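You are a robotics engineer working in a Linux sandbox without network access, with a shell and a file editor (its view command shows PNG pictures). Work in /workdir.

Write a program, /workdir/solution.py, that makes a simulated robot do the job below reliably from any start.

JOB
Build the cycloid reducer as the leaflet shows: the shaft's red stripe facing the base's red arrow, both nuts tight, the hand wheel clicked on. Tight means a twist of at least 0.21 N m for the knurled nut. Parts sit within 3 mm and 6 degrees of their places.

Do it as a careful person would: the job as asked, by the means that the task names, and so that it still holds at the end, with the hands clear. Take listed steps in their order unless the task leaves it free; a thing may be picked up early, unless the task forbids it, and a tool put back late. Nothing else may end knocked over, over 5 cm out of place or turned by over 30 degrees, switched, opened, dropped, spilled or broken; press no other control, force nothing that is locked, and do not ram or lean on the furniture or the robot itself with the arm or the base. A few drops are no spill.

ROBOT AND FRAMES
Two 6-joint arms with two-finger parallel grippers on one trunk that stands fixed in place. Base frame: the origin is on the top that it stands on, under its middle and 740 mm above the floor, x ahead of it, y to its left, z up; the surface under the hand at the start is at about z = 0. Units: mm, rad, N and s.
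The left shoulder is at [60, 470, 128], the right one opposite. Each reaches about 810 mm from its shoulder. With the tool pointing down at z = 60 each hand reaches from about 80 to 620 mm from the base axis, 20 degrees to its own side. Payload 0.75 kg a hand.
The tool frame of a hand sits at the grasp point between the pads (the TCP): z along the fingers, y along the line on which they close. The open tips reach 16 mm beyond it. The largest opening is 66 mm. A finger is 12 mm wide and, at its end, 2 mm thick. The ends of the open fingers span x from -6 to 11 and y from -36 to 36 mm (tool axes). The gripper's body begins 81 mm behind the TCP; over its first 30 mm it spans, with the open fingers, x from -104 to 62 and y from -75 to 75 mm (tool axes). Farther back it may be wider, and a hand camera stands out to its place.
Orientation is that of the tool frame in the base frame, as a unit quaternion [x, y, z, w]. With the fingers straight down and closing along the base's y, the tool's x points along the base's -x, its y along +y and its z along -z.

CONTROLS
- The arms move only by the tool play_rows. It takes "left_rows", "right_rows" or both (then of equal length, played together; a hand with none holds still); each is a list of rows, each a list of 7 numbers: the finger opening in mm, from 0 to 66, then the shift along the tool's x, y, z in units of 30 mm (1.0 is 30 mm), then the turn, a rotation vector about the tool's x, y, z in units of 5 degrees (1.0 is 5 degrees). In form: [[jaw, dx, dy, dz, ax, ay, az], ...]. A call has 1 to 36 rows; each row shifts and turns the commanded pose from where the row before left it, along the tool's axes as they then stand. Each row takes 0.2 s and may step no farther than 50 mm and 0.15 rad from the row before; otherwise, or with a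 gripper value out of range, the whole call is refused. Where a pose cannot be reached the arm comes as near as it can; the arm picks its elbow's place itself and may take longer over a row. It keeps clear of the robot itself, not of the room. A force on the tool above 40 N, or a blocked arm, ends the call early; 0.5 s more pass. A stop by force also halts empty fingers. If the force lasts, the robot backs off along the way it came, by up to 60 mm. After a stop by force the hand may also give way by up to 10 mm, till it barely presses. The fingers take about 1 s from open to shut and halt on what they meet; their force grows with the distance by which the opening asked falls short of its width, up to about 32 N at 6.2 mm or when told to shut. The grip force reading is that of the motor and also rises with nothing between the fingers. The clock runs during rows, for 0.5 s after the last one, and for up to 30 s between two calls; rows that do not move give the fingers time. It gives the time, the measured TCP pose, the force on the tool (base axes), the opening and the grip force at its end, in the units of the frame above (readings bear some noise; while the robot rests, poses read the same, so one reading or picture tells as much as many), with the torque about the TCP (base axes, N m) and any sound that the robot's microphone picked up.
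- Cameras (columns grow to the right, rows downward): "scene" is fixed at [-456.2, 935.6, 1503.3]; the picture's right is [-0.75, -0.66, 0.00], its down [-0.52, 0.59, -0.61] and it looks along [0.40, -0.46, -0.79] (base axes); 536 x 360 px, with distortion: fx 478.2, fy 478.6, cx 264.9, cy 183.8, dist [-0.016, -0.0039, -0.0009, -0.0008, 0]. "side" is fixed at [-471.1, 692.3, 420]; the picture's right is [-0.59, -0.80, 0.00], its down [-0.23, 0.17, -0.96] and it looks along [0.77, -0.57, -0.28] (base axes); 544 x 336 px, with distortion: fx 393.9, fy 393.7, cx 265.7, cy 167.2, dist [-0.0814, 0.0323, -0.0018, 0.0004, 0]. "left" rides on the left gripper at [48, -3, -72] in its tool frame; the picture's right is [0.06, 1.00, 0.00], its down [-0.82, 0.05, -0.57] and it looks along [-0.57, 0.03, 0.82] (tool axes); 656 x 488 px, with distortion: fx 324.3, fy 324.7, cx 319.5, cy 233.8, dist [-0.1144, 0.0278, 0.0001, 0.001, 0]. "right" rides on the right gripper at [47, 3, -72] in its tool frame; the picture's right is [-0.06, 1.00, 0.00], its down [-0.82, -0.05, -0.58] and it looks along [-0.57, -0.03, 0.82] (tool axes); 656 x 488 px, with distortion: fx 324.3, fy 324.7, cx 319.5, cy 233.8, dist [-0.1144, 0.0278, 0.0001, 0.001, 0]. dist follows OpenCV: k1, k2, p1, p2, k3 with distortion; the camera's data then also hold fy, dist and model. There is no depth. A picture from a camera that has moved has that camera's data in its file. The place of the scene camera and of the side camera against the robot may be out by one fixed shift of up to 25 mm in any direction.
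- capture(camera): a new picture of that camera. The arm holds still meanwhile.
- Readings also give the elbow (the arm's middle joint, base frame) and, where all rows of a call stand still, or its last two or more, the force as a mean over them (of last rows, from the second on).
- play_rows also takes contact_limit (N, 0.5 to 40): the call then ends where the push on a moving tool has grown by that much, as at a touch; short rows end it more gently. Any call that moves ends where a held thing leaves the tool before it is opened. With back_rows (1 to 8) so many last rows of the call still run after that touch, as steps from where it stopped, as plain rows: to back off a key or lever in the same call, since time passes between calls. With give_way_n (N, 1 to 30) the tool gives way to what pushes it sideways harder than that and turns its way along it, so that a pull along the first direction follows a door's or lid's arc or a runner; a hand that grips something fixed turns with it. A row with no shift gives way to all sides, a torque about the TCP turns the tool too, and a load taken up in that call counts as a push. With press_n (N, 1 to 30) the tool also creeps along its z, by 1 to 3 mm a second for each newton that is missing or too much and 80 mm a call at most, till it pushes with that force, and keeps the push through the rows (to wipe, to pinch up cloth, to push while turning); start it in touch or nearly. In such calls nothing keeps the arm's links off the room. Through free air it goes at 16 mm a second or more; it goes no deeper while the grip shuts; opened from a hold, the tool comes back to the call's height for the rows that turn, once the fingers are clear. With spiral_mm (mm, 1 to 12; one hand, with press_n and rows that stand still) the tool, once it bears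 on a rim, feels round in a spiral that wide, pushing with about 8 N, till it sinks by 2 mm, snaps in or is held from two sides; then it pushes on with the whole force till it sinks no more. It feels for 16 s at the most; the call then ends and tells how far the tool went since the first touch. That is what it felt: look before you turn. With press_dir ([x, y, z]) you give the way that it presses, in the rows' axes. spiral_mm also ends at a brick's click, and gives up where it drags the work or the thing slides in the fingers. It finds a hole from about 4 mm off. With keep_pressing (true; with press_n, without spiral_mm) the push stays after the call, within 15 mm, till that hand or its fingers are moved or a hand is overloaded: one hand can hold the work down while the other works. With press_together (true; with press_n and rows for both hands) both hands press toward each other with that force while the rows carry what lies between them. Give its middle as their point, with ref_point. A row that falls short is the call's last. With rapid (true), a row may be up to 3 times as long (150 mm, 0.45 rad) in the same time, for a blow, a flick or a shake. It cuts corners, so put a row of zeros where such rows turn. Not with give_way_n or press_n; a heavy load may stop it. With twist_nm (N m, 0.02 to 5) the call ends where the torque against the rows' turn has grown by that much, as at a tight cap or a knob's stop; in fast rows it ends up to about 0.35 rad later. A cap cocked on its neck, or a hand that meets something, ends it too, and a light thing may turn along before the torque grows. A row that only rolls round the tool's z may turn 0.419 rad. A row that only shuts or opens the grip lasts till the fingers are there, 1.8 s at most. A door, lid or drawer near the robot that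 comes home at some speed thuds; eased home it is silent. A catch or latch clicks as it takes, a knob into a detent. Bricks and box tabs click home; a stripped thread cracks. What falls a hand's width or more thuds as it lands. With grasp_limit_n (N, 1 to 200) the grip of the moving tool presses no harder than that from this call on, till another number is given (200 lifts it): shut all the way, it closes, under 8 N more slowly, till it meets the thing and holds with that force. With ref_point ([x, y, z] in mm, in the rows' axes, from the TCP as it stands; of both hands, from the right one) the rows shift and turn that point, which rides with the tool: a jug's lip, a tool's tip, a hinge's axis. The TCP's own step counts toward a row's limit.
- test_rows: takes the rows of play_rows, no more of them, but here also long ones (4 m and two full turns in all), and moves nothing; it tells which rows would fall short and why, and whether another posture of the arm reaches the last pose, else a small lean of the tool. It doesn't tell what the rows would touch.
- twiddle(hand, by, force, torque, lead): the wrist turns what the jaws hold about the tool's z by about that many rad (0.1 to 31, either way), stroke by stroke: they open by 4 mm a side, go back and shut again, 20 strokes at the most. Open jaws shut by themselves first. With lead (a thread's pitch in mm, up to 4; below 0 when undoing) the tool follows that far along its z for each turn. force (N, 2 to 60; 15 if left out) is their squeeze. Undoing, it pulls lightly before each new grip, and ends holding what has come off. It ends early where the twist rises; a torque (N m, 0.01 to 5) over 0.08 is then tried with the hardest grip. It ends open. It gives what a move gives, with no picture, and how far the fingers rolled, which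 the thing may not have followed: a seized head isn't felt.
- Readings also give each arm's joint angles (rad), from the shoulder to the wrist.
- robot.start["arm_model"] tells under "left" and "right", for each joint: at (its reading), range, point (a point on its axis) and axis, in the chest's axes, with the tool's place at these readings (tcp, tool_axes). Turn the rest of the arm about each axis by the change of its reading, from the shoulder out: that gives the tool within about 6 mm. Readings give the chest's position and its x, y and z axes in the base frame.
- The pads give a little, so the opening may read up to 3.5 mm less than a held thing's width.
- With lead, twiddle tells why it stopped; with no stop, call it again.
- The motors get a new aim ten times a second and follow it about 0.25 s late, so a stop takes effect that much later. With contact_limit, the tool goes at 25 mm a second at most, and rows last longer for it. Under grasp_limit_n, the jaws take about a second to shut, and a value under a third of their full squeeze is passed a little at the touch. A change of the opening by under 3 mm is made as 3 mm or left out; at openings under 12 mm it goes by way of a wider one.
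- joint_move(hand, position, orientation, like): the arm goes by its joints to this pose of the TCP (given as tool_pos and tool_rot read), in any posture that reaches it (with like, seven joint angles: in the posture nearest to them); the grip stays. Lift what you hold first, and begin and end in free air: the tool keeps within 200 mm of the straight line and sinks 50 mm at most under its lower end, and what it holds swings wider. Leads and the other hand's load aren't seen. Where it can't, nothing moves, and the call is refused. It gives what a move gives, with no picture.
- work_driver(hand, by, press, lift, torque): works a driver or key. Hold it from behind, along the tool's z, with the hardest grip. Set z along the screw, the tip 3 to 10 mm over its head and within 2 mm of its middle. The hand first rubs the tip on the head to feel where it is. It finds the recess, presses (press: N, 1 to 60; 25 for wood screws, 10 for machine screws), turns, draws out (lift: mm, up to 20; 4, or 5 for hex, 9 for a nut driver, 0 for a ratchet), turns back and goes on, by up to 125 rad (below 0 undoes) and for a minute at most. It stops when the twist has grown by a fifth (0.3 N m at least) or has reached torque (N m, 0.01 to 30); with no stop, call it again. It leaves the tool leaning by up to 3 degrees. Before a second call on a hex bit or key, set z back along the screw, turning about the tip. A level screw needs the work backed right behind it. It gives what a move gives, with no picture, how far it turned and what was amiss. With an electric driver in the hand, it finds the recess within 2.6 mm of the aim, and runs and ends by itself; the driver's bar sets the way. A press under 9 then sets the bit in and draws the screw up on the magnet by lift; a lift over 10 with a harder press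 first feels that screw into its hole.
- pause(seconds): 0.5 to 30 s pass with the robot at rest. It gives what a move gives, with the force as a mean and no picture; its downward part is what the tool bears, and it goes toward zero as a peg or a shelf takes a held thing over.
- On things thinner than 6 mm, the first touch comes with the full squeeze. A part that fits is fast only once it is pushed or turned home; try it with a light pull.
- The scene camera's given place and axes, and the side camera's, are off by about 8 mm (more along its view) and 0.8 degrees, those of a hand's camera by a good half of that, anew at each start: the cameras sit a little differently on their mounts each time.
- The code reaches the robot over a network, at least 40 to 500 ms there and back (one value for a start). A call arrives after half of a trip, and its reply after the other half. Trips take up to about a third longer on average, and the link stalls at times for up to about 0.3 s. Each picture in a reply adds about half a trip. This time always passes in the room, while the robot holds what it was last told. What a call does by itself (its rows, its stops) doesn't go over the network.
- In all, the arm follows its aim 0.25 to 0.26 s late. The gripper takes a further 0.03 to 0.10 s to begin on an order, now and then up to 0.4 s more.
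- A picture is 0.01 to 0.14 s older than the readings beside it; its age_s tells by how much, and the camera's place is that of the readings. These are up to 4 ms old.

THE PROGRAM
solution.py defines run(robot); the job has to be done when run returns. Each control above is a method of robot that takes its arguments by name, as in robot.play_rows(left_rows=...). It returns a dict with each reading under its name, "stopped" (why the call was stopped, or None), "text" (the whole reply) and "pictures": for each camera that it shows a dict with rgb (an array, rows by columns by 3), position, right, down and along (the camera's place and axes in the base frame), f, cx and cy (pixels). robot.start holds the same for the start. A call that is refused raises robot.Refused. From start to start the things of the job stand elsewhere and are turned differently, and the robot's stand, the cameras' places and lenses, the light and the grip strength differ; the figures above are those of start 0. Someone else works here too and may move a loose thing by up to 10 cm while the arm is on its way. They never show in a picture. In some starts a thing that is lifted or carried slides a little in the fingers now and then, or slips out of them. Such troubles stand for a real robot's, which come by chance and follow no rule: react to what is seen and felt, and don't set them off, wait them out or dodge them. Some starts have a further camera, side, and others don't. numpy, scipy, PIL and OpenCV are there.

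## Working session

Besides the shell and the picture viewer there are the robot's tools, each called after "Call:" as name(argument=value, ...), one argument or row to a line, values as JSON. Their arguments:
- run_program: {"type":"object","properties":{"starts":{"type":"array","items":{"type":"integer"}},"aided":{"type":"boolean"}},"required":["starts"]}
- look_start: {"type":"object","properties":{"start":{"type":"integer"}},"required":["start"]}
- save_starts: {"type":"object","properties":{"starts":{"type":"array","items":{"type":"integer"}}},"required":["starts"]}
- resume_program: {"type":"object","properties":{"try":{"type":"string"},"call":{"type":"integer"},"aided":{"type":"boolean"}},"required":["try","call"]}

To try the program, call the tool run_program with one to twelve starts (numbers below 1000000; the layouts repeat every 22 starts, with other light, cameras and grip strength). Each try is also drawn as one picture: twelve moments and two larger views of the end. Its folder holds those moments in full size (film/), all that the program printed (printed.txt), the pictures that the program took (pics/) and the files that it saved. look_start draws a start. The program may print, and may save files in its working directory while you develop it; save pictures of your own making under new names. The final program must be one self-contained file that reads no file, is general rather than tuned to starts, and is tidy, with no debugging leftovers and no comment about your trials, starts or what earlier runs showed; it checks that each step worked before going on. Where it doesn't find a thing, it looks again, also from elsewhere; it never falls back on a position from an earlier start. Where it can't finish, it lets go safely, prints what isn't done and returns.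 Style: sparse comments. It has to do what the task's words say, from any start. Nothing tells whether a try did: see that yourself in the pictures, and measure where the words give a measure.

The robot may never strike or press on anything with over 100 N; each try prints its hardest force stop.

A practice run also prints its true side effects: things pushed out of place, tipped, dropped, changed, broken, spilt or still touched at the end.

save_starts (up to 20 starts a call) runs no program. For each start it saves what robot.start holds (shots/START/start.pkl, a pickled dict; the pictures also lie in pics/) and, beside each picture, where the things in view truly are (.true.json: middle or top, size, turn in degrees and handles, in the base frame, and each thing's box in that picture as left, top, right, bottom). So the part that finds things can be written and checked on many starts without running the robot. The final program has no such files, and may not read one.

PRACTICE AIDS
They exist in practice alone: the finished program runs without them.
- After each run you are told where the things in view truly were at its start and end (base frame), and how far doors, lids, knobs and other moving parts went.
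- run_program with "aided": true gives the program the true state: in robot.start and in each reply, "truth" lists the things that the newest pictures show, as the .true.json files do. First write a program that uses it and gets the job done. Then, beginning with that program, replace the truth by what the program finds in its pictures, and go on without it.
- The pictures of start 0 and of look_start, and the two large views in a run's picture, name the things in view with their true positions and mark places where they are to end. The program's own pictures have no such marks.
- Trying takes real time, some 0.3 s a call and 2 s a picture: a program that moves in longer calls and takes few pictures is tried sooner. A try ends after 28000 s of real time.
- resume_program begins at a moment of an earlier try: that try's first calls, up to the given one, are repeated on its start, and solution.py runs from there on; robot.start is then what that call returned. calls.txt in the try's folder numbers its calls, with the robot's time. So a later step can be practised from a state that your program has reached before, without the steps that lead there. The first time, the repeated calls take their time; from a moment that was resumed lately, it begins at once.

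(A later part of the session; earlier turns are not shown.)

```bash
cd /workdir; cat src/20_parts.py src/30_arm.py
```

```text
# ---------------------------------------------------------------- the kit
# The base's frame: the origin lies on the table under the bearing seat, x runs along the studs, the arrow is at -y.

PINS = [polar(50, k * math.pi / 4) for k in range(8)]
STUDS = [np.array([-80.0, 0]), np.array([80.0, 0])]
PLATE = [(99.7, 66), (-99.7, 66), (-99.7, -77.8), (99.7, -77.8)]
THROW = 3.0
CAM = (0, -THROW)


class BaseShape(Shape):
    def edges(self, eye):
        sides = []
        for a, b in zip(PLATE, PLATE[1:] + PLATE[:1]):
            faces_eye = (b[0] - a[0]) * (eye[1] - a[1]) < (b[1] - a[1]) * (eye[0] - a[0])
            z = 5.3 if faces_eye else 13.6
            sides.append(line((*a, z), (*b, z), (0, 0, z), 30))
        E = np.vstack(sides)
        return np.vstack([super().edges(eye), E[unhidden(E[:, :3], eye, self.solids)]])


def bare_base():
    marks = [ring(21, 18.8, n=48, bright=1), ring(15.25, 18.8, n=40, bright=-1)]
    marks += [line((0, -57, 13.6), (x, -70, 13.6), (0, -66, 13.6), 8) for x in (-7.1, 7.1)]
    marks += [ring(3.35, 88, at, 14) for at in STUDS]
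    plain = [(*at, 4, 13.6, 88) for at in STUDS]
    for at in PINS:
        marks += [ring(4, 48.2, at, 14, 1), ring(6.15, 32, at, 16, 1)]
        plain += [(*at, 4, 32, 48.2), (*at, 6.15, 13.6, 32)]
    return BaseShape(marks=marks, plain=plain)


def lobes(z, n=112):
    """The disc's cycloid outline, with a valley toward +x."""
    t = (np.arange(n) + 0.5) * 2 * np.pi / n
    path = 50 * np.exp(1j * t) - THROW * np.exp(8j * t)
    along = 50j * np.exp(1j * t) - 8j * THROW * np.exp(8j * t)
    along /= abs(along)
    path += 7.6j * along
    return np.c_[path.real, path.imag, np.full(n, z), along.real, along.imag, 0 * t, np.tile((0, 0, z, 0), (n, 1))]


class Kind:
    """A sort of part, upright with its foot at z = 0.

    `share` of its picture has its colour, around the height `middle`; it waits at the height `level`. The fingers
    close on `width` with their tips at the height `grip`. `symmetry` counts its equal turns, 0 for a round one.
    """

    def __init__(self, name, shape, colour, share, middle, height, radius, width=0, grip=0, count=1, symmetry=0, level=0):
        self.name, self.shape, self.colour, self.share, self.middle = name, shape, colour, share, middle
        self.height, self.radius, self.width, self.grip = height, radius, width, grip
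        self.count, self.symmetry, self.level = count, symmetry, level


BEARING = Kind("bearing", Shape([(0, 0, 15, 1, 17)], [ring(6.15, 17), ring(8.8, 18), ring(12.6, 18, n=32)]),
               "blue", 0.15, middle=18, height=18, radius=15, width=30, grip=9)
POINTER = outline([(0, -4.55), (2.95, 3.1), (-2.95, 3.1)], 88, 10)
SHAFT_END = Shape(marks=[POINTER, ring(6, 86.8, n=20)], plain=[(0, 0, 6, 70, 86.8)])
SHAFT = Kind("shaft", Shape([(0, 0, 6, 43.4, 86.8)],
                            [ring(19, 19, CAM, 48), ring(10, 42.4, CAM, 28, 1),
                             outline([(0, -21.2), (4.6, -13.9), (-4.6, -13.9)], 19, 6), POINTER],
                            [(0, 0, 6, 0, 17), (*CAM, 19, 17, 19), (*CAM, 10, 19, 42.4)]),
             "steel", 0.4, middle=23, height=88, radius=19, width=12, grip=62, symmetry=1)
ROLLER = Kind("roller", Shape([(0, 0, 7, 1, 17)], [ring(4.25, 17, n=16)]),
              "yellow", 0.5, middle=11, height=18, radius=7, width=14, grip=5, count=8)
BUSH = Kind("bush", Shape([(0, 0, 14, 0.5, 23.5)], [ring(10.4, 22.7, n=28)]),
            "white", 0.2, middle=23, height=24, radius=14, width=28, grip=11)
DISC = Kind("disc", Shape([(0, 0, 19.6, 9.6, 23)], [lobes(9.5), ring(13.6, 24, n=32)], [(0, 0, 40.5, 0.5, 9.5)]),
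            "red", 0.7, middle=7, height=24, radius=46, width=39, grip=13, symmetry=7)
TUBE = Kind("tube", Shape([(0, 0, 9, 0.7, 47.3)], [ring(4.35, 47.3, n=16)]),
            "blue", 0.7, middle=27, height=48, radius=9, width=18, grip=33, count=2)
BAR = Kind("bar", Shape(marks=[outline([(94, 18), (-94, 18), (-94, -18), (94, -18)], 10, 24), ring(9.5, 10, n=32),
                               *(ring(4.5, 10, at, 20) for at in STUDS)],
                        plain=[(x, 0, 18, 0, 10) for x in range(-76, 77, 19)]),
           "grey", 0.7, middle=5, height=10, radius=96, width=36, grip=2.5, symmetry=2, level=12)
GUIDE = Kind("guide", Shape([(0, 0, 9.1, 0.7, 10), (0, 0, 14, 10.3, 21.3)], [ring(6.3, 21.3, n=20)]),
             "yellow", 0.6, middle=16, height=22, radius=14, width=28, grip=12.5)
NUT = Kind("nut", Shape([(0, 0, 13.8, 5, 15.7)], [ring(3.95, 16.2, n=16)]),
           "black", 0.5, middle=12, height=17, radius=14, width=28, grip=6, count=2)
WHEEL = Kind("wheel", Shape([(0, 0, 10.6, 0.5, 16), (0, 0, 19, 16, 25)], [ring(16.7, 28.5, n=36)]),
             "green", 0.6, middle=22, height=29, radius=19, width=38, grip=15)
STAND = Kind("stand", Shape(marks=[outline([(30.2, 18.3), (-30.2, 18.3), (-30.2, -18.3), (30.2, -18.3)], 21, 14), ring(6, 21)],
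                            plain=[(x, y, 11, 0, 21) for x in (-20, 0, 20) for y in (-8, 8)]),
             "white", 0.6, middle=19, height=22, radius=36, symmetry=2)
KINDS = (BEARING, SHAFT, ROLLER, BUSH, DISC, TUBE, BAR, GUIDE, NUT, WHEEL, STAND)


# ---------------------------------------------------------------- arms

OPEN = 66.0
STICKY = np.array([0, 0, 0.007, 0.004, 0, 0.003])
JOINT_RANGE = np.array([(-2.9, 2.9), (-1.5, 1.38), (0.3, 2.84), (-2.9, 2.9), (0.3, 2.14), (-2.98, 2.98)])


class Arm:
    """One arm. Poses given to it are true ones: it allows for its reading errors and for the joints' friction."""

    def __init__(self, robot, name):
        self.robot, self.name, self.side = robot, name, 1 if name == "left" else -1
        model = robot.start["arm_model"][name]
        points = np.array(model["point"])
        self.shoulder = points[1] + robot.start["chest position"]
        self.links = norm(np.diff([points[1], points[3], points[5], model["tcp"]], axis=0), axis=1)
        self.errors = np.zeros(10)
        self.drag = np.zeros((2, 6))
        self.read(robot.start)
        self.aim, self.lost, self.jaw = self.q.copy(), True, min(OPEN, self.gap)
        picture = robot.start["pictures"][name]
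        self.lens = Lens(picture)
        self.listed_mount = self.mount = inv(self.fk(self.q)) @ camera_pose(picture)
        self.mount_fits = []
        self.check_mount(View(self, picture))

    def fk(self, q):
        upper = rz(q[0]) @ ry(q[1])
        fore = upper @ ry(q[2])
        hand = fore @ rz(q[3]) @ ry(q[4]) @ rz(q[5])
        return frame(self.shoulder + self.links @ [upper[:, 2], fore[:, 2], hand[:, 2]], hand)

    def ik(self, T):
        upper, fore, hand = self.links
        w = T[:3, 3] - hand * T[:3, 2] - self.shoulder
        elbow = math.acos(np.clip((w @ w - upper ** 2 - fore ** 2) / (2 * upper * fore), -1, 1))
        waist = math.atan2(w[1], w[0])
        shoulder = (math.atan2(math.hypot(w[0], w[1]), w[2])
                    - math.atan2(fore * math.sin(elbow), upper + fore * math.cos(elbow)))
        R = (rz(waist) @ ry(shoulder + elbow)).T @ T[:3, :3]
        return np.array([waist, shoulder, elbow, math.atan2(R[1, 2], R[0, 2]), math.acos(np.clip(R[2, 2], -1, 1)),
                         math.atan2(R[2, 1], -R[2, 0])])

    @staticmethod
    def load(q):
        """Roughly the weight that bears on each joint."""
        pitch = q[1] + q[2]
        hand = ry(pitch) @ rz(q[3]) @ ry(q[4])
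        elbow = math.sin(pitch) + 0.25 * hand[0, 2]
        return np.array([0, elbow + 1.4 * math.sin(q[1]), elbow, -math.sin(pitch) * hand[1, 2], -hand[2, 0], 0])

    def bend(self, q, errors=None):
        errors = self.errors if errors is None else errors
        return errors[:6] + np.r_[0, errors[6:], 0] * self.load(q)

    def true_pose(self, q, errors=None):
        return self.fk(q + self.bend(q, errors))

    def joints(self, T):
        q = self.ik(T)
        return q - self.bend(q - self.bend(q))

    def slack(self, T):
        """Radians by which the joints keep inside their ranges at this pose."""
        q = self.joints(T)
        return min((q - JOINT_RANGE[:, 0]).min(), (JOINT_RANGE[:, 1] - q).min())

    def read(self, reply):
        self.reply = reply
        turn = Rotation.from_quat(reply[self.name + "_tool_rot"]).as_matrix()
        self.q = self.ik(frame(reply[self.name + "_tool_pos"], turn))
        self.gap = reply[self.name + "_finger_gap"]
        return reply

    @property
    def pose(self):
        return self.true_pose(self.q)

    def look(self):
        return View(self, self.robot.capture(camera=self.name)["pictures"][self.name])

    def eased(self, T):
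        """The pose, tipped outward about the TCP as far as the arm needs to reach it."""
        tip = tipped(T[:3, 3] - self.shoulder, 0.02)
        for _ in range(45):
            q = self.joints(T)
            if q[2] > JOINT_RANGE[2, 0] and q[4] < JOINT_RANGE[4, 1]:
                break
            T = frame(T[:3, 3], tip @ T[:3, :3])
        return T

    def arc(self, A, B):
        """Poses from A to B on a swing about the waist, the wrist rolling the way that its range allows."""
        def spun(T, waist, roll):
            return frame(self.shoulder, rz(waist)) @ frame(-self.shoulder) @ T @ frame(R=rz(roll))
        a, b = self.ik(A)[[0, 5]], self.ik(B)[[0, 5]]
        A0, B0 = spun(A, *-a), spun(B, *-b)
        spin = rotvec(A0[:3, :3].T @ B0[:3, :3])
        radius = max(norm(T[:2, 3] - self.shoulder[:2]) for T in (A, B))
        length = math.hypot(norm(B0[:3, 3] - A0[:3, 3]), radius * (b[0] - a[0]))
        n = int(max(length / 38, (norm(spin) + abs(b[0] - a[0] - b[1] + a[1])) / 0.125, abs(b[1] - a[1]) / 0.2)) + 1
        poses = []
        for t in np.r_[(np.arange(n) + 0.4) / n, 1 - 0.15 / n, 1]:
            T = frame(A0[:3, 3] + t * (B0[:3, 3] - A0[:3, 3]), A0[:3, :3] @ rotation(t * spin))
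            poses.append(self.eased(spun(T, *(a + t * (b - a)))))
        return poses

    def lag(self, q):
        """How far each joint trails its aim when it rises (first row) and when it falls."""
        weight = self.load(q)[1]
        middle = np.array([0, 13.4 * weight, 5.5, 0, 0, 0])
        half = np.array([3, 7 + 7 * abs(weight), 8, 2.5, 4, 3])
        return np.array([middle - half, middle + half]) / 1000 + self.drag

    def send(self, rows, **options):
        """Plays rows; False if they were cut short, which leaves the commanded pose unknown."""
        for i in range(0, len(rows), 36):
            part = [[float(v) for v in row] for row in rows[i:i + 36]]
            reply = self.read(self.robot.play_rows(**{self.name + "_rows": part}, **options))
            if reply["stopped"] or "out of reach" in reply["text"] or "press_n" in options:
                self.aim, self.lost = self.q - self.lag(self.q).mean(0), True
                return False
        return True

    def play(self, aims, jaws=None, **options):
        rows, T = [], self.fk(self.aim)
        for aim, jaw in zip(aims, jaws or [self.jaw] * len(aims)):
            for step in between(T, self.fk(aim), 49, 0.145):
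                d = untwist(inv(T) @ step)
                rows.append([jaw, *d[:3] / 30, *d[3:] / 5])
                T = step
            self.aim, self.jaw = aim, jaw
        return self.send(rows, **options)

    def roll(self, to, step, jaw, **options):
        """Sets the fingers, then turns the last joint alone."""
        if self.lost:
            self.resync()
        way = to - self.aim[5]
        n = int(abs(way) / step) + 1
        rows = [[jaw, 0, 0, 0, 0, 0, 0]] * (jaw != self.jaw) + [[jaw, 0, 0, 0, 0, 0, math.degrees(way / n) / 5]] * n
        self.aim, self.jaw = np.r_[self.aim[:5], to], jaw
        return self.send(rows, **options)

    def press(self, force, rows=3, **options):
        """Pushes straight down by feel."""
        self.send([[self.jaw, 0, 0, 0, 0, 0, 0]] * rows, press_n=force, press_dir=(-self.pose[2, :3]).tolist(), **options)

    def resync(self):
        """Makes the commanded pose known again."""
        self.aim = self.q - self.lag(self.q).mean(0)
        T = self.fk(self.aim)
        self.read(self.robot.joint_move(hand=self.name, position=T[:3, 3].tolist(),
                                        orientation=Rotation.from_matrix(T[:3, :3]).as_quat().tolist()))
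        self.lost = False

    def lead(self, goals):
        """Aims that pull the joints through these angles against their friction."""
        aims, at, trail = [], self.q, self.q - self.aim
        for q in goals:
            lag = self.lag(q)
            trail = np.where(q > at + 0.0008, lag[0], np.where(q < at - 0.0008, lag[1], np.clip(trail, *lag)))
            at = np.where(abs(q - at) > 0.0008, q, at)
            aims.append(at - trail)
        return aims

    def track(self, goals, jaw=None, **options):
        """Moves through these joint angles and comes to rest; False if the move was cut short."""
        if self.lost:
            self.resync()
        self.jaw = self.jaw if jaw is None else jaw
        aims = self.lead(goals)
        return self.play(aims + [aims[-1]] * 2 + [goals[-1] - self.lag(goals[-1]).mean(0)], **options)

    def follow(self, poses, jaw=None, **options):
        return self.track([self.joints(T) for T in poses], jaw, **options)

    def swung(self, q, point, z):
        """These joint angles with the shoulder turned so that a point of the tool is at the height z."""
        q = q.copy()
        for _ in range(2):
            at = apply(self.true_pose(q), point)
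            q[1] += (at[2] - z) / norm(at[:2] - self.shoulder[:2])
        return q

    def dip(self, point, z):
        """Brings a point of the tool to a height by the shoulder alone; friction keeps the other joints exact."""
        start = apply(self.pose, point)[2]
        return self.track([self.swung(self.q, point, h) for h in np.linspace(start, z, 2 + int(abs(start - z) / 3))[1:]])

    def settle(self, goal, point=(0, 0, 16), within=1.2, above=0.0, height=2.0, yaw=1.0, tries=3):
        """Corrects by the readings till a dip by `above` would put a point of the tool where `goal` has it."""
        target, wanted, fine = apply(goal, point), self.joints(goal), np.eye(6)[[0, 1, 4]]
        for _ in range(tries):
            landed = self.true_pose(self.swung(self.q, point, target[2]))
            high = apply(self.pose, point)[2] - target[2] - above
            turn = np.degrees(rotvec(landed[:3, :3] @ goal[:3, :3].T))
            note("    settle", apply(landed, point)[:2] - target[:2], high, turn)
            if norm(apply(landed, point) - target) < within and abs(high) < height and norm(turn) < 1 and abs(turn[2]) < yaw:
                break
            q = np.where(abs(wanted - self.q) < STICKY, self.q, wanted)
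            at = np.array([apply(self.true_pose(q + d), point) for d in (0, *fine / 1000)])
            q = self.swung(q + np.linalg.solve((at[1:] - at[0]).T, target - at[0]) @ fine / 1000, point, target[2] + above)
            if abs(q[1] - self.q[1]) * norm(target[:2] - self.shoulder[:2]) < height:
                q[1] = self.q[1]
            error = q - self.q
            if not self.track([q]):
                return False
            self.drag[(error < 0).astype(int), np.arange(6)] += (abs(error) > 0.0008) * np.clip(0.5 * (self.q - q), -0.003, 0.003)
            self.drag = np.clip(self.drag, -0.012, 0.012)
        return True

    def glide(self, goal, step=8.0, jaw=None):
        return self.follow([self.eased(T) for T in between(self.pose, goal, step)], jaw)

    def grip(self, jaw, **options):
        return self.play([self.aim], [jaw], **options)

    def release(self, jaw, rise):
        """Stops pushing, opens and rises."""
        if self.lost:
            self.resync()
        slack = self.q - self.lag(self.q).mean(0)
        self.play([slack] * 3, [self.jaw, self.jaw, jaw])
        return self.glide(shifted(self.pose, z=rise), 10)

    def check_mount(self, view):
        """Refines where the camera sits by the fingers' outline."""
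        shifts = sorted(itertools.product((-4, 0, 4), (-4, 0, 4), (-8, 0, 8)), key=norm)
        spread = (5, 3, 5, 0.3, 0.3, 0.3)
        starts = [(*s, 0, 0, 0) for s in (shifts[:1] if self.mount_fits else shifts)]
        fit = view.search(Fingers(view.gap), view.tool, spread, starts, 0.9, (14, 10, 6, 4, 3, 2))
        if fit.score > 0.8:
            self.mount_fits.append(untwist(inv(self.listed_mount) @ inv(fit.pose) @ view.camera))
            self.mount = self.listed_mount @ twist(np.median(self.mount_fits, axis=0))
```

```bash
cd /workdir; cat src/40_find.py src/41_spot.py src/50_plan.py
```

```text
# ---------------------------------------------------------------- finding things

ON_TABLE = (6, 6, 0, 0, 0, 0)


def tints(view):
    """Per pixel, against the table's own colour: log green/red, log blue/green and log brightness."""
    if view.tints is None:
        r, g, b = np.moveaxis(2 * np.log(view.soft), 2, 0)
        tint = np.dstack([g - r, b - g, g])
        some = tint[::4, ::4][view.hidden[::4, ::4] == 0]
        teal = some[(some[:, 0] > 0.22) & (abs(some[:, 1]) < 0.3)]
        view.tints = tint - np.median(teal if len(teal) > 200 else some, axis=0)
    return view.tints


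def foreign(view):
    """From -1 on the bare table to 1 on anything else."""
    tint = tints(view)
    return np.clip((np.hypot(tint[..., 0], tint[..., 1]) - 0.25) / 0.1, -1, 1).astype(np.float32)


def plan_view(view, values, z, step=4):
    """A picture's values laid out on the level z, 0 where it shows nothing; and the places of the cells."""
    eye = view.camera[:3, 3]
    offsets = np.arange(-500, 501, step)
    grid = np.dstack([*np.meshgrid(eye[0] + offsets, eye[1] + offsets), np.full((len(offsets),) * 2, z)])
    X = apply(inv(view.camera), grid.reshape(-1, 3))
    uv = view.lens.project(X)
    shown = (view.shows(uv) & (X[:, 2] > 0.5 * norm(X[:, :2], axis=1))).reshape(grid.shape[:2])
    laid = cv2.remap(values, uv.reshape(*shown.shape, 2).astype(np.float32), None, cv2.INTER_LINEAR)
    return laid * shown, grid


def find_rectangle(view, length, width, z):
    """Where something of this size stands out best from the table around it: pose and merit up to 2."""
    laid, grid = plan_view(view, foreign(view), z)
    x, y = np.meshgrid(*[np.arange(-160, 161, 4)] * 2)
    best = (0, None)
    for yaw in np.radians(np.arange(0, 180, 5)):
        out = np.maximum(abs(x * math.cos(yaw) + y * math.sin(yaw)) - length / 2,
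                         abs(y * math.cos(yaw) - x * math.sin(yaw)) - width / 2)
        inside, band = out < -2, (out > 6) & (out < 26)
        kernel = (inside / inside.sum() - band / band.sum()).astype(np.float32)
        merit = cv2.filter2D(laid, -1, kernel, borderType=cv2.BORDER_CONSTANT)
        i = np.unravel_index(merit.argmax(), merit.shape)
        if merit[i] > best[0]:
            best = (merit[i], frame((*grid[i][:2], 0), rz(yaw)))
    return best[1], best[0]


def nearby(step):
    return [(x * step, y * step, 0, 0, 0, 0) for x, y in sorted(itertools.product((0, -1, 1), repeat=2), key=norm)]


def find_base(view, shape):
    """The base's fit in a picture, from no knowledge of its place; None if it isn't there."""
    middle, merit = find_rectangle(view, 200, 144, 10)
    if merit < 0.9:
        return None
    fits = []
    for turn in (0, math.pi):
        guess = middle @ frame(R=rz(turn)) @ frame((0, 6, 0))
        rough = view.search(shape, guess, (10, 10, 10, 2, 2, 4), nearby(6), 0.75)
        fits.append(view.fit(shape, rough.pose, (10, 10, 20, 5, 5, 4), (4, 3, 2, 2)))
    fit = max(fits, key=lambda f: f.score)
    return fit if fit.score > 0.6 and fit.count > 200 else None


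class Sighting:
    """The base as one picture shows it, in the camera's frame."""

    def __init__(self, view, fit):
        self.arm, self.q, self.seen = view.arm, view.q, inv(view.camera) @ fit.pose
        doubt = np.linalg.inv(fit.information + 1e-4 * np.eye(6)) + np.diag([0.3, 0.3, 0.3, 0.1, 0.1, 0.1]) ** 2
        self.weight = np.linalg.cholesky(np.linalg.inv(doubt)).T

    def base(self, errors=None):
        return self.arm.true_pose(self.q, errors) @ self.arm.mount @ self.seen


def calibrate(arms, sightings):
    """Fits the arms' reading errors so that all sightings agree on one level base; returns its pose."""
    spread = np.radians([0.5, 0.6, 0.6, 2, 2.5, 2.5, 0.2, 0.2, 0.6, 0.6])
    first = sightings[0].base()

    def unpack(x):
        return ({arm: x[3 + 10 * i:13 + 10 * i] * spread for i, arm in enumerate(arms)},
                frame((first[0, 3] + x[0], first[1, 3] + x[1], 0), rz(heading(first) + x[2] / 50)))

    def misses(x):
        errors, base = unpack(x)
        return np.concatenate([x[3:], *(s.weight @ untwist(inv(base) @ s.base(errors[s.arm])) for s in sightings)])

    errors, base = unpack(least_squares(misses, np.zeros(3 + 10 * len(arms)), loss="soft_l1", f_scale=2).x)
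    for arm in arms:
        arm.errors = errors[arm]
    return base


def colour_masks(view):
    u, v, light = np.moveaxis(tints(view), 2, 0)
    red = (u < -0.9) & (v > -0.3)
    grey = (u < -0.24) & (abs(v) < 0.22) & ~red
    masks = dict(red=red, yellow=(v < -0.25) & (u < -0.05), green=(v < -0.25) & (u >= -0.05), blue=(v > 0.2) & ~red,
                 grey=grey, black=grey & (light < -0.45), white=grey & (light > 0.1))
    masks.update(steel=grey | red, table=np.hypot(u, v) < 0.25)
    return {name: mask & (view.hidden == 0) for name, mask in masks.items()}


def on_level(view, uv, z):
    ray = view.camera[:3, :3] @ view.lens.rays[int(round(uv[1])), int(round(uv[0]))]
    return view.camera[:3, 3] + ray * (z - view.camera[2, 3]) / min(ray[2], -1e-3)


class Spot:
    """A part of some kind as seen in one picture."""

    def __init__(self, kind, pose, merit, view):
        self.kind, self.pose, self.merit, self.view = kind, pose, merit, view


def table_around(view, masks, kind, pose, gap):
    """The share of bare table on a band round a part."""
    def grown(by):
        return view.silhouette(kind.shape.solids + (0, 0, by, 0, 0), pose) > 0
    band = grown(gap + 6) & ~grown(gap) & (view.hidden == 0)
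    return masks["table"][band].mean() if band.any() else 0


def judge(view, masks, kind, fit, blob):
    """From 0 to 1: how well edges, colour and extent speak for this part at this pose."""
    body = view.silhouette(kind.shape.solids, fit.pose) > 0
    shown = body & (view.hidden == 0)
    if shown.sum() < 0.6 * body.sum() or not shown.any():
        return 0
    if kind.colour != "blue" and masks["blue"][shown].mean() > 0.12:
        return 0
    if kind is SHAFT and masks["red"][shown].sum() < 3:
        return 0
    within = cv2.dilate(body.astype(np.uint8), np.ones((5, 5), np.uint8))[blob].mean()
    return fit.score * min(1, masks[kind.colour][shown].mean() / kind.share) * min(1, within / 0.9)


def spot_parts(view, kinds, near=None, within=130):
    """The upright parts of these kinds that a picture shows on the table."""
    masks, spots = colour_masks(view), []
    for colour in {kind.colour for kind in kinds}:
        mask = cv2.morphologyEx(masks[colour].astype(np.uint8), cv2.MORPH_CLOSE, np.ones((3, 3), np.uint8))
        count, labels, stats, middles = cv2.connectedComponentsWithStats(mask)
        for i, kind in itertools.product(range(1, count), kinds):
            if kind.colour != colour or stats[i, cv2.CC_STAT_AREA] < 25:
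                continue
            at = on_level(view, middles[i], kind.level + kind.middle)
            way = at - view.camera[:3, 3]
            if norm(way) > 560 or norm(way[:2]) > -1.4 * way[2] or (near is not None and norm(at[:2] - near) > within):
                continue
            guess = frame((at[0], at[1], kind.level))
            if not 0.4 * kind.share < stats[i, cv2.CC_STAT_AREA] / (view.silhouette(kind.shape.solids, guess).sum() + 1) < 1.7:
                continue
            if table_around(view, masks, kind, guess, 10) < 0.3:
                continue
            fit = fit_upright(view, kind, guess)
            merit = judge(view, masks, kind, fit, labels == i)
            merit *= min(1, table_around(view, masks, kind, fit.pose, 8 if kind is BAR else 3) / 0.6)
            if merit > 0.3:
                spots.append(Spot(kind, fit.pose, merit, view))
    return spots


def fit_upright(view, kind, guess):
    reach = float(np.clip(1500 / norm(guess[:3, 3] - view.camera[:3, 3]), 4, 10))
    if kind.symmetry:
        turns = np.arange(0, 360 / kind.symmetry, {DISC: 10.3, SHAFT: 60}.get(kind, 10))
        fits = [view.fit(kind.shape, guess @ frame(R=rz(math.radians(a))), (6, 6, 0, 0, 0, 10), (reach, 4, 3, 2)) for a in turns]
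        guess = max(fits, key=lambda f: f.score).pose
    spread = (6, 6, 1, 0, 0, 10 if kind.symmetry else 0)
    return view.search(kind.shape, guess, spread, nearby(min(4, kind.radius / 3)), 0.8, (reach, 4, 3, 2, 2))


def find_leaflet(views):
    """Upright cylinders that hold the leaning leaflet: found by the white strip whose foot borders on the table."""
    xs, ys = np.arange(400, 720, 5), np.arange(-600, 600, 5)
    grid = np.dstack([*np.meshgrid(xs, ys), np.zeros((len(ys), len(xs)))]).reshape(-1, 3)
    white, table = np.zeros((2, len(grid)), bool)
    for view in views:
        uv = view.pixels(grid)
        shown = view.shows(uv) & (apply(inv(view.camera), grid)[:, 2] > 100)
        col, row = np.round(uv[shown]).astype(int).T
        white[shown] |= colour_masks(view)["white"][row, col]
        table[shown] |= foreign(view)[row, col] < -0.9
    shape = (len(ys), len(xs))
    labels, count = ndimage.label(ndimage.binary_opening(
        ndimage.binary_closing(white.reshape(shape), iterations=3) & ~table.reshape(shape), iterations=2))
    if count == 0:
        return np.zeros((0, 5))
    sheet = labels == np.bincount(labels.ravel())[1:].argmax() + 1
    y, x = ys[sheet.any(1)], xs[sheet.argmax(1)][sheet.any(1)]
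    pairs = [(i, j) for i in range(0, len(y), 3) for j in range(i + 8, len(y), 3)]
    slopes = [(i, (x[j] - x[i]) / (y[j] - y[i])) for i, j in pairs]
    straight = [(abs(x - x[i] - s * (y - y[i])) < 9) for i, s in slopes if abs(s) < 0.8]
    if not straight:
        return np.zeros((0, 5))
    foot = max(straight, key=np.sum)
    slope, offset = np.polyfit(y[foot], x[foot], 1)
    back = np.array([1, -slope]) / math.hypot(1, slope)
    return np.array([(*((offset + slope * t, t) + back * d), 20, 0, 1.45 * (d - 5))
                     for t in np.arange(y[foot].min() + 5, y[foot].max() + 10, 20) for d in range(20, 190, 20)])


# ---------------------------------------------------------------- planning
# An obstacle is a column on the table: x, y, radius, top.

PAD = 12.0
SHAFT_TOP = 104.0
TILTS = np.radians([0, 10, -10, 20, -20, 30, -30])
YAWS = np.radians(np.arange(0, 360, 15))
RELAY = 25.0
NEVER = 1000.0


def hand_points(gap):
    """Points on the gripper's hull, in the tool frame."""
    points = []
    for z in (16, 11, 4, -5, -18, -33, -49, -65, -81):
        back = 16 - z
        for x in np.linspace(-4 - 0.31 * back, 10 + 0.19 * back, 3 + back // 25):
            for y in np.linspace(min(0.1 * back, 5), 2.5 + 0.43 * back, 2 + back // 30):
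                points += [(x, gap / 2 + y, z), (x, -gap / 2 - y, z)]
    points += itertools.product((-32, -11, 11, 32), range(-75, 76, 15), (-81,))
    points += itertools.product((-104, -86, -68, -50), (-30, -10, 10, 30), (-81, -125))
    points += itertools.product((36, 49, 62), (-16, 0, 16), (-58, -86))
    points += itertools.product((-35, 0, 35), (-40, 40), (-120, -160, -200))
    return np.array(points, float)


def columns(solids, T):
    low, high = apply(T, solids[:, [0, 1, 3]]), apply(T, solids[:, [0, 1, 4]])
    if lean(T) < 20:
        return np.c_[high[:, :2], solids[:, 2], high[:, 2] + 1]
    ends = np.vstack([low, (low + high) / 2, high])
    radii = np.tile(solids[:, 2], 3)
    return np.c_[ends[:, :2], radii, ends[:, 2] + radii * math.sin(math.radians(lean(T)))]


def clearance(X, obstacles):
    near = obstacles[norm(obstacles[:, :2] - X[:, :2].mean(0), axis=1) < obstacles[:, 2] + 200]
    beside = np.hypot(X[:, :1] - near[:, 0], X[:, 1:2] - near[:, 1]) - near[:, 2]
    above = X[:, 2:] - near[:, 3]
    return np.where((beside > 0) & (above > 0), np.hypot(beside, above), np.maximum(beside, above)).min(initial=60)


def grasp_pose(kind, foot, yaw, tilt):
    """The tool's pose round an upright part."""
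    R = downward(yaw, tilt)
    at = foot + (0, 0, kind.grip + 16 - PAD + 6 * abs(math.sin(tilt)))
    return frame(at - R @ (0 if kind is NUT else 3, 0, PAD), R)


def pose_cost(arm, T, hull, obstacles, rise):
    """How awkward a tool pose is that must be reached from `rise` above."""
    if min(arm.slack(T), arm.slack(shifted(T, z=rise))) < 0:
        return NEVER
    q = arm.joints(T)
    room = clearance(apply(T, hull), obstacles)
    if room < 0.5:
        return NEVER
    stretch = max(0, 0.75 - arm.joints(shifted(T, z=rise))[2])
    return max(0, 9 - room) ** 2 / 4 + 15 * stretch + 0.3 * abs(q[5]) + 4 * max(0, abs(q[5]) - 2.6) + abs(q[3])


class Part:
    def __init__(self, kind, pose, merit=1.0):
        self.kind, self.pose, self.merit = kind, pose, merit
        self.failed = []

    @property
    def at(self):
        return self.pose[:2, 3]

    def columns(self):
        return columns(self.kind.shape.solids, self.pose)


class Seat:
    """Where a part belongs, in the base's frame. Coming down, its foot passes `top` and may catch at each of `gates`."""

    def __init__(self, kind, at, z, gates, top=None, turn=0.0):
        self.kind, self.pose, self.z = kind, frame((*at, z), rz(turn)), z
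        self.gates, self.top = gates, top or gates[0]


def seats():
    """The leaflet's steps in their order."""
    return [[Seat(BEARING, (0, 0), 14, [19.5])],
            [Seat(SHAFT, (0, 0), 16, [32])],
            [Seat(ROLLER, at, 32, [49.5]) for at in PINS],
            [Seat(BUSH, CAM, 35, [59.5], SHAFT_TOP)],
            [Seat(DISC, CAM, 35, [59, 50], SHAFT_TOP, -math.pi / 2)],
            [Seat(TUBE, at, 14, [88]) for at in STUDS],
            [Seat(BAR, (0, 0), 62, [88], SHAFT_TOP)],
            [Seat(GUIDE, (0, 0), 62, [SHAFT_TOP, 72])],
            [Seat(NUT, at, 72, [88]) for at in STUDS],
            [Seat(WHEEL, (0, 0), 90, [SHAFT_TOP])]]


class Move:
    """One way to carry a part: the arm, and the tool's yaw and tilt where it takes the part."""

    def __init__(self, cost=NEVER, arm=None, yaw=0.0, tilt=0.0):
        self.cost, self.arm, self.yaw, self.tilt = cost, arm, yaw, tilt


class Planner:
    """Weighs grasps against the obstacles as they stand now."""

    def __init__(self, job):
        self.job, self.known = job, {}

    def cost(self, arm, kind, foot, yaw, tilt, rise, without=None, opening=14):
        key = (arm, kind, *foot, round(wrap(yaw), 2), tilt, rise, without)
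            if (kind, opening) not in self.known:
                self.known[kind, opening] = hand_points(kind.width + opening)
            if without not in self.known:
                self.known[without] = self.job.obstacles(without)
            self.known[key] = pose_cost(arm, grasp_pose(kind, foot, yaw, tilt), self.known[kind, opening],
                                        self.known[without], rise)

    def picks(self, arm, part, tilt):
        yaws = heading(part.pose) + np.array([0, math.pi]) if part.kind is BAR else YAWS
        for yaw in yaws:
            cost = self.cost(arm, part.kind, part.pose[:3, 3], yaw, tilt, part.kind.height - part.kind.grip + 8, part)
            cost += sum(30 for a, y, t in part.failed if a is arm and abs(wrap(yaw - y)) < 0.3 and abs(t - tilt) < 0.1)
            if cost < NEVER:
                yield cost + 20 * abs(tilt), yaw

    def put(self, arm, part, goal, rise, yaw, tilt, symmetry):
        """The least cost of setting down a part that was taken at this yaw."""
        yaws = YAWS
        if symmetry:
            yaws = yaw - heading(part.pose) + heading(goal) + 2 * math.pi / symmetry * np.arange(symmetry)
        return min(self.cost(arm, part.kind, goal[:3, 3], y, tilt, rise, part, 6) for y in yaws)

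    def direct(self, part, goal, rise, tilts, symmetry, arms=None):
        best = Move()
        for tilt, arm in itertools.product(tilts, arms or self.job.arms):
            if best.cost < 20 * abs(tilt):
                break
            for cost, yaw in sorted(self.picks(arm, part, tilt)):
                if cost > best.cost:
                    break
                cost += self.put(arm, part, goal, rise, yaw, tilt, symmetry)
                if cost < best.cost:
                    best = Move(cost, arm, yaw, tilt)
                if not symmetry:
                    break
        return best

    def to_seat(self, part, seat):
        goal, rise = self.job.base @ seat.pose, seat.top + 8 - seat.z
        tilts = {NUT: TILTS[:1], BAR: TILTS[:3], WHEEL: TILTS[:3], SHAFT: TILTS}.get(part.kind, TILTS[:5])
        best = self.direct(part, goal, rise, tilts, part.kind.symmetry)
        if part.kind is SHAFT and best.cost > 8:
            unturned = self.direct(part, goal, rise, tilts, 0)
            best = unturned if unturned.cost + 5 < best.cost else best
        return best

    def relay(self, part, seat):
        """A move to a free place on the table from which the part can go straight to its seat."""
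        obstacles = self.job.obstacles(part)
        places = np.array(list(itertools.product(range(100, 461, 20), range(-400, 401, 20))), float)
        room = (norm(places[:, None] - obstacles[:, :2], axis=2) - obstacles[:, 2]).min(1) - part.kind.radius
        far = np.max([norm(places - arm.shoulder[:2], axis=1) for arm in self.job.arms], axis=0)
        merit = np.minimum(room, 45) - 0.25 * np.maximum(far - 520, 0) - 0.02 * norm(places - part.at, axis=1)
        best = (NEVER, None, None)
        for place in places[np.argsort(-merit)][room[np.argsort(-merit)] > 15][:40:2]:
            goal = frame((*place, 0), part.pose[:3, :3])
            move = self.direct(part, goal, 20, TILTS, 0)
            if move.cost < best[0]:
                home, part.pose = part.pose, goal
                total = move.cost + self.to_seat(part, seat).cost
                part.pose = home
                best = min(best, (total, move, goal), key=lambda b: b[0])
            if best[0] < 12:
                break
        return best
```

```bash
cd /workdir; cat src/60_cell.py src/70_hold.py
```

```text
# ---------------------------------------------------------------- the workplace

# Where the left hand looks over the table from: x, y, yaw and tilt. The right hand's are mirrored.
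SURVEY = [(270, 130, -90, -25), (170, 260, -100, -20), (370, 280, -80, -25), (300, 500, -90, -25), (300, 430, 60, -25)]
POLE = [(0, 0, 46, 50), (0, 0, 36, 95), (-12, 0, 24, 140), (-35, 0, 24, 400), (-70, 0, 24, 600)]
ARM_FOOT = [(102, 12), (96, 128), (86, 190), (62, 400)]
PLATE_COLUMNS = [(x, y, 14, 0, 13) for x in range(-88, 89, 16) for y in range(-66, 55, 15)] + [(0, 0, 21, 0, 19)]


class Cell:
    """The arms, what stands on the table, and the ways between."""

    def __init__(self, robot):
        self.robot = robot
        self.arms = [Arm(robot, "left"), Arm(robot, "right")]
        self.base, self.shape, self.sightings = None, bare_base(), []
        self.loose, self.built = [], []
        self.fixed = np.array(POLE + [(*arm.shoulder[:2], *column) for arm in self.arms for column in ARM_FOOT], float)

    def obstacles(self, without=None):
        rows = [self.fixed, *(part.columns() for part in self.loose if part is not without)]
        if self.base is not None:
            rows.append(columns(np.vstack([self.shape.solids, PLATE_COLUMNS]), self.base))
        return np.vstack(rows)

    @staticmethod
    def outward(arm, T):
        """A step that takes a pose away from the arm's own foot or from the pole, where either is near."""
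        for middle, near in ((arm.shoulder[:2], 260), (np.zeros(2), 240)):
            way = T[:2, 3] - middle
            if norm(way) < near:
                return way / norm(way) * (near - norm(way))
        return np.zeros(2)

    def route(self, arm, goal, load=None):
        """Up, across and down to the goal, no higher than the obstacles call for."""
        hull, obstacles, start = hand_points(arm.jaw), self.obstacles(), arm.pose
        hull = hull if load is None else np.vstack([hull, load])

        def room(poses):
            return min(clearance(apply(T, hull), obstacles) for T in poses)

        best = (-math.inf,)
        for height, wide in sorted(itertools.product(range(65, 270, 15), (0, 1)), key=lambda c: c[0] + 50 * c[1]):
            A, B = (shifted(T, z=max(0, height - apply(T, hull)[:, 2].min())) for T in (start, goal))
            A2, B2 = (shifted(T, *wide * self.outward(arm, T)) for T in (A, B))
            across = arm.arc(A2, B2)
            if wide:
                across = [arm.eased(T) for T in between(A, A2)] + across + [arm.eased(T) for T in between(B2, B)]
            spare = room(across) - max(min(18, room([A, B]) - 2), 8 if height < 110 else 1)
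            if spare > best[0] + 1 or spare > 0:
                best = (spare, A, across, B)
            if spare > 0:
                break
        _, A, across, B = best
        up = [arm.eased(T) for T in between(start, A, 20)] if A[2, 3] > start[2, 3] + 1 else []
        down = [arm.eased(T) for T in between(B, goal, 20)] if B[2, 3] > goal[2, 3] + 1 else []
        return up + up[-1:] + across + down

    def go(self, arm, goal, jaw=None, load=None):
        if not arm.follow(self.route(arm, goal, load), jaw):
            note("STOP", arm.reply["text"])
            raise Trouble(f"the {arm.name} arm was stopped on its way: {arm.reply['stopped'] or 'out of reach'}")

    def park(self, arm):
        if arm.pose[1, 3] * arm.side < 480 or arm.pose[2, 3] < 200:
            self.go(arm, frame((*(arm.shoulder[:2] + polar(250, 0.3 * arm.side)), 240), downward(0.3 * arm.side)), OPEN)

    def travel(self, arm, goal, jaw=None, load=None):
        self.park(self.arms[1 - self.arms.index(arm)])
        self.go(arm, arm.eased(goal), jaw, load)

    def look(self, arm):
        view = arm.look()
        if arm.gap > 60 and len(arm.mount_fits) < 7:
            arm.check_mount(view)
        return view.hide_fingers()

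    def nearer_arm(self, at):
        return min(self.arms, key=lambda arm: norm(at - arm.shoulder[:2]))

    def look_at(self, arm, at, height=250, roll=0.0, jaw=OPEN, load=None):
        """A picture of a place on the table from above."""
        way = at - arm.shoulder[:2]
        waist = arm.side * np.clip(arm.side * azimuth(way), -1.25, 0.6)
        stand = arm.shoulder[:2] + polar(np.clip(norm(way), 250, 430), waist)
        stand[0] = min(stand[0], 400)
        R = tipped(at - stand, math.atan2(norm(at - stand), height + 80)) @ downward(waist + roll, -0.3)
        self.travel(arm, frame((*stand, height), R), jaw, load)
        return self.look(arm)

    def survey(self):
        views = []
        for arm in self.arms:
            for x, y, yaw, tilt in SURVEY:
                self.travel(arm, frame((x, y * arm.side, 280), downward(*np.radians([yaw * arm.side, tilt]))), OPEN)
                views.append(self.look(arm))
                self.note_base(views[-1])
            if self.sightings:
                views += [self.view_base(arm, 0, 70), self.view_base(arm, 1.2 * arm.side, 40)]
        for at in itertools.product((260, 400, 120), (0, 180, -180)):
            if self.base is None and self.note_base(self.look_at(self.nearer_arm(at), np.array(at), 280)):
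                views += [self.view_base(arm, roll * arm.side, 60) for arm in self.arms for roll in (0, 1.2)]
        if self.base is None:
            raise Trouble("the base was not found")
        self.fixed = np.vstack([self.fixed, find_leaflet(views)[:, [0, 1, 2, 4]]])
        self.take_stock([spot for view in views for spot in spot_parts(view, KINDS)])

    def note_base(self, view):
        fit = find_base(view, self.shape)
        if fit:
            self.sightings.append(Sighting(view, fit))
            self.base = calibrate(self.arms, self.sightings)
        return fit

    def view_base(self, arm, roll, back):
        yaw = azimuth(self.base[:2, 3] - arm.shoulder[:2]) + roll
        self.travel(arm, frame((*(self.base[:2, 3] - polar(back, yaw)), 170), downward(yaw)), OPEN)
        view = self.look(arm)
        fit = view.search(self.shape, self.base, (8, 8, 8, 2, 2, 2), nearby(5), 0.7)
        if fit.score > 0.6:
            self.sightings.append(Sighting(view, view.fit(self.shape, fit.pose, (9, 9, 9, 3, 3, 3), (3, 2, 2))))
            self.base = calibrate(self.arms, self.sightings)
        return view

    def find_base_again(self, arm, load=None):
        for roll in (0, 1.2, -1.2):
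            fit = find_base(self.look_at(arm, self.base[:2, 3], 250, roll, None, load), self.shape)
            if fit:
                note("base again", untwist(inv(self.base) @ fit.pose), fit.score)
                self.base = levelled(fit.pose)
                return
        raise Trouble("the base is not where it was")

    def lacking(self, kind):
        return kind.count - sum(thing.kind is kind for thing in self.loose + self.built)

    def take_stock(self, spots):
        for spot in sorted(spots, key=lambda s: -s.merit):
            at, taken = spot.pose[:2, 3], self.obstacles()
            taken = taken[taken[:, 3] > spot.kind.level + 0.5]
            free = (norm(taken[:, :2] - at, axis=1) > taken[:, 2] + 5).all()
            if free and -130 < at[0] < 640 and abs(at[1]) < 720 and self.lacking(spot.kind):
                self.loose.append(Part(spot.kind, spot.pose, spot.merit))
                note("found", spot.kind.name, at, spot.merit)

    def search(self, kind, places):
        """Looks at one place after another till a missing part of this kind is found."""
        before = self.lacking(kind)
        for i, at in enumerate(places):
            self.take_stock(spot_parts(self.look_at(self.nearer_arm(at), at, roll=(0, 1.3, -1.3)[i % 3]), [kind]))
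            if self.lacking(kind) < before:
                return True
        return False

# ---------------------------------------------------------------- a part in the hand

HOVER = 5.5
SPOIL = []


class Hold:
    """A part between the fingers. `held` is its pose in the tool's frame, `base` the base's as this hand last saw it."""

    def __init__(self, cell, arm, kind, held):
        self.cell, self.arm, self.kind, self.held = cell, arm, kind, held
        self.base, self.seated, self.width = cell.base, None, arm.gap

    @property
    def pose(self):
        return self.arm.pose @ self.held

    @property
    def load(self):
        return apply(self.held, np.vstack([ring(r, z0, (x, y), 12)[:, :3] for x, y, r, z0, z1 in self.kind.shape.solids]))

    def gone(self):
        return self.arm.gap < self.width - 5

    def best_turn(self, goal, rise, symmetry):
        """Of the equal turns of a goal, the one that suits the arm best, and its cost."""
        turns = 2 * math.pi / symmetry * np.arange(symmetry) if symmetry else YAWS
        hull, obstacles = hand_points(self.kind.width + 6), self.cell.obstacles()
        poses = [goal @ frame(R=rz(a)) @ inv(self.held) for a in turns]
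        costs = [pose_cost(self.arm, T, hull, obstacles, rise) + 2 * (self.kind is NUT) * self.arm.joints(T)[5] for T in poses]
        return turns[np.argmin(costs)], min(costs)

    def sight_part(self, view):
        """Finds the part in the fingers, also where it has slid or swung."""
        kind, axis = self.kind, self.held[:3, 2]
        across = np.cross((0, 1, 0), axis) / norm(np.cross((0, 1, 0), axis))
        pads = frame(apply(self.held, (0, 0, kind.grip + 4)), np.c_[across, np.cross(axis, across), axis])
        shape = Posed(kind.shape, inv(pads) @ self.held)
        spin = {SHAFT: 5, DISC: 4, BAR: 0.8}.get(kind, 0)
        fit = view.search(shape, view.tool @ pads, (1.5, 0.6, 1.5, 0.8, 3, spin), nearby(1.5)[:5], 0.75, (8, 5, 3, 2, 2))
        if fit.score < 0.65:
            slides = sorted(itertools.product(range(-8, 21, 4), range(-18, 19, 6)), key=lambda s: abs(s[0]) + abs(s[1]))
            slid = view.search(shape, view.tool @ pads, (4, 0.6, 10, 0.8, 12, spin),
                               [(0, 0, z, 0, swing, 0) for z, swing in slides], 0.8, (8, 5, 3, 2, 2))
            fit = slid if slid.score > fit.score + 0.12 else fit
        note("  held", fit.x, round(fit.score, 2), fit.count)
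        if fit.score > 0.35:
            self.held = inv(view.tool) @ fit.pose @ shape.T
        view.hide(kind.shape.solids, view.tool @ self.held)

    def sight(self):
        """From one picture: the part's pose in the fingers and the base's. False if the base isn't there."""
        if self.gone():
            raise Trouble(f"the {self.kind.name} slipped out of the fingers")
        view = self.cell.look(self.arm)
        self.sight_part(view)
        fit = view.search(self.cell.shape, self.base, (3, 3, 1, 0.5, 0.5, 1), nearby(4), 0.55, (8, 5, 3, 2, 2))
        note("  base", fit.x, round(fit.score, 2), fit.count)
        if fit.score > 0.35:
            self.base = fit.pose
        note("  foot", self.foot(), self.arm.reply[self.arm.name + "_force"])
        return fit.score > 0.35

    def tool(self, z, aside=(0, 0), turn=0.0):
        """The tool's pose that has the part's foot at this height over its seat."""
        at = frame((*(self.seated[:2, 3] + aside), z), self.seated[:3, :3] @ rz(turn))
        return self.base @ at @ inv(self.held)

    def foot(self):
        return (inv(self.base) @ self.pose)[:3, 3] - (*self.seated[:2, 3], 0)

    def hover(self, gate, aside=(0, 0), within=0.55):
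        """Comes to rest a little above a gate, right over it."""
        arm, point, goal = self.arm, self.held[:3, 3], self.tool(gate, aside)
        arm.glide(arm.true_pose(arm.swung(arm.joints(goal), point, apply(goal, point)[2] + HOVER)), 6)
        arm.settle(goal, point, within, HOVER, 3, 0.3 if self.kind in (DISC, BAR) else 1, 5)

    def line_up(self, seat):
        """Brings the part to just over its first gate."""
        arm, cell = self.arm, self.cell
        for _ in range(3):
            self.base, rise = cell.base, seat.top + 8 - seat.z
            turn, cost = self.best_turn(self.base @ seat.pose, rise, self.kind.symmetry)
            if cost >= NEVER and self.kind is SHAFT:
                turn, cost = self.best_turn(self.base @ seat.pose, rise, 0)
            if cost >= NEVER:
                raise Trouble(f"the {self.kind.name} can't be put in as it is held")
            self.seated = seat.pose @ frame(R=rz(turn))
            on_axis = -seat.pose[:2, 3] * (seat.top > seat.gates[0])
            cell.travel(arm, self.tool(seat.top + 14, on_axis), load=self.load)
            if self.sight():
                break
            cell.find_base_again(arm, self.load)
        else:
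            raise Trouble("the base can't be seen from over its seat")
        if norm(untwist(inv(cell.base) @ self.base)[[0, 1, 5]]) > 3:
            cell.base = levelled(self.base)
        if seat.top > seat.gates[0]:
            self.hover(seat.top, on_axis, 1.5)
            arm.glide(self.tool(seat.gates[0] + 9, on_axis))
            self.sight()
        note("  lined up", self.foot(), "cost", round(cost, 1))

    def lower(self, gate, floor, ready=False):
        """Takes the part down through a gate; True once the picture shows it past."""
        for attempt in range(6):
            if attempt or not ready:
                self.hover(gate, (SPOIL.pop(0), 0) if SPOIL and self.kind in (BEARING, TUBE) else (0, 0))
            self.arm.dip(self.held[:3, 3], self.base[2, 3] + max(gate - 7, floor - 3))
            self.sight()
            if self.foot()[2] < gate - 3.2:
                return True
            note("  BLOCKED at", gate)
            if attempt % 2 == 0:
                self.arm.press(8, spiral_mm=4)
                note("  spiral", self.arm.reply["text"])
                self.sight()
                if self.foot()[2] < gate - 3.2:
                    return True
            self.arm.glide(shifted(self.arm.pose, z=HOVER))
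            self.sight()
        return False

    def put_in(self, seat):
        for gate in seat.gates:
            if not self.lower(gate, seat.z):
                raise Trouble(f"the {self.kind.name} won't go in")
        for push in (2.5, 6):
            if self.foot()[2] > seat.z + 1.2:
                self.arm.glide(self.tool(seat.z - push), 4)
                self.sight()
        if self.foot()[2] > seat.z + 3.5:
            raise Trouble(f"the {self.kind.name} sticks above its seat")
        self.release()

    def release(self, by=7):
        self.arm.release(min(OPEN, self.kind.width + by), self.kind.height - self.kind.grip + 10)

    def screw_on(self, seat):
        arm = self.arm
        if not self.lower(seat.gates[0], seat.z):
            raise Trouble("the nut won't go onto its stud")
        arm.glide(self.tool(self.foot()[2] - 2))
        for stroke in range(14):
            slow = self.foot()[2] < seat.z + 2.5
            done = arm.roll(2.75, 0.12 if slow else 0.4, 0, twist_nm=0.3)
            note("  stroke", slow, done, arm.q[5], arm.reply["text"])
            self.sight()
            if not done and self.foot()[2] < seat.z + 1.5:
                note("  pause", arm.read(arm.robot.pause(seconds=1))["text"])
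                break
            nut = self.pose
            arm.grip(36)
            arm.roll(-2.75, 0.4, 36)
            tip = frame((*nut[:2, 3], self.base[2, 3] + seat.z + 8))
            goal = tip @ frame(R=downward(heading(arm.pose) + math.pi)) @ frame((0, 0, -16))
            arm.settle(goal, within=1.5, height=2.5, yaw=5, tries=2)
            self.held = inv(arm.pose) @ nut
            self.held[1, 3] = 0
            note("  back", self.held[:3, 3])
        self.release()

    def click_on(self, seat):
        arm = self.arm
        self.hover(seat.gates[0])
        arm.dip(self.held[:3, 3], self.base[2, 3] + seat.gates[0] - 7)
        self.sight()
        arm.glide(self.tool(self.foot()[2]))
        for force in (5, 12, 20, 30):
            arm.press(force, 6)
            note("  press", force, arm.reply["text"])
            self.sight()
        arm.resync()
        for z in (92, 95, 98, 90, 86):
            arm.glide(self.tool(z), 3)
            note("  pull", z)
            self.sight()
        self.release()
```

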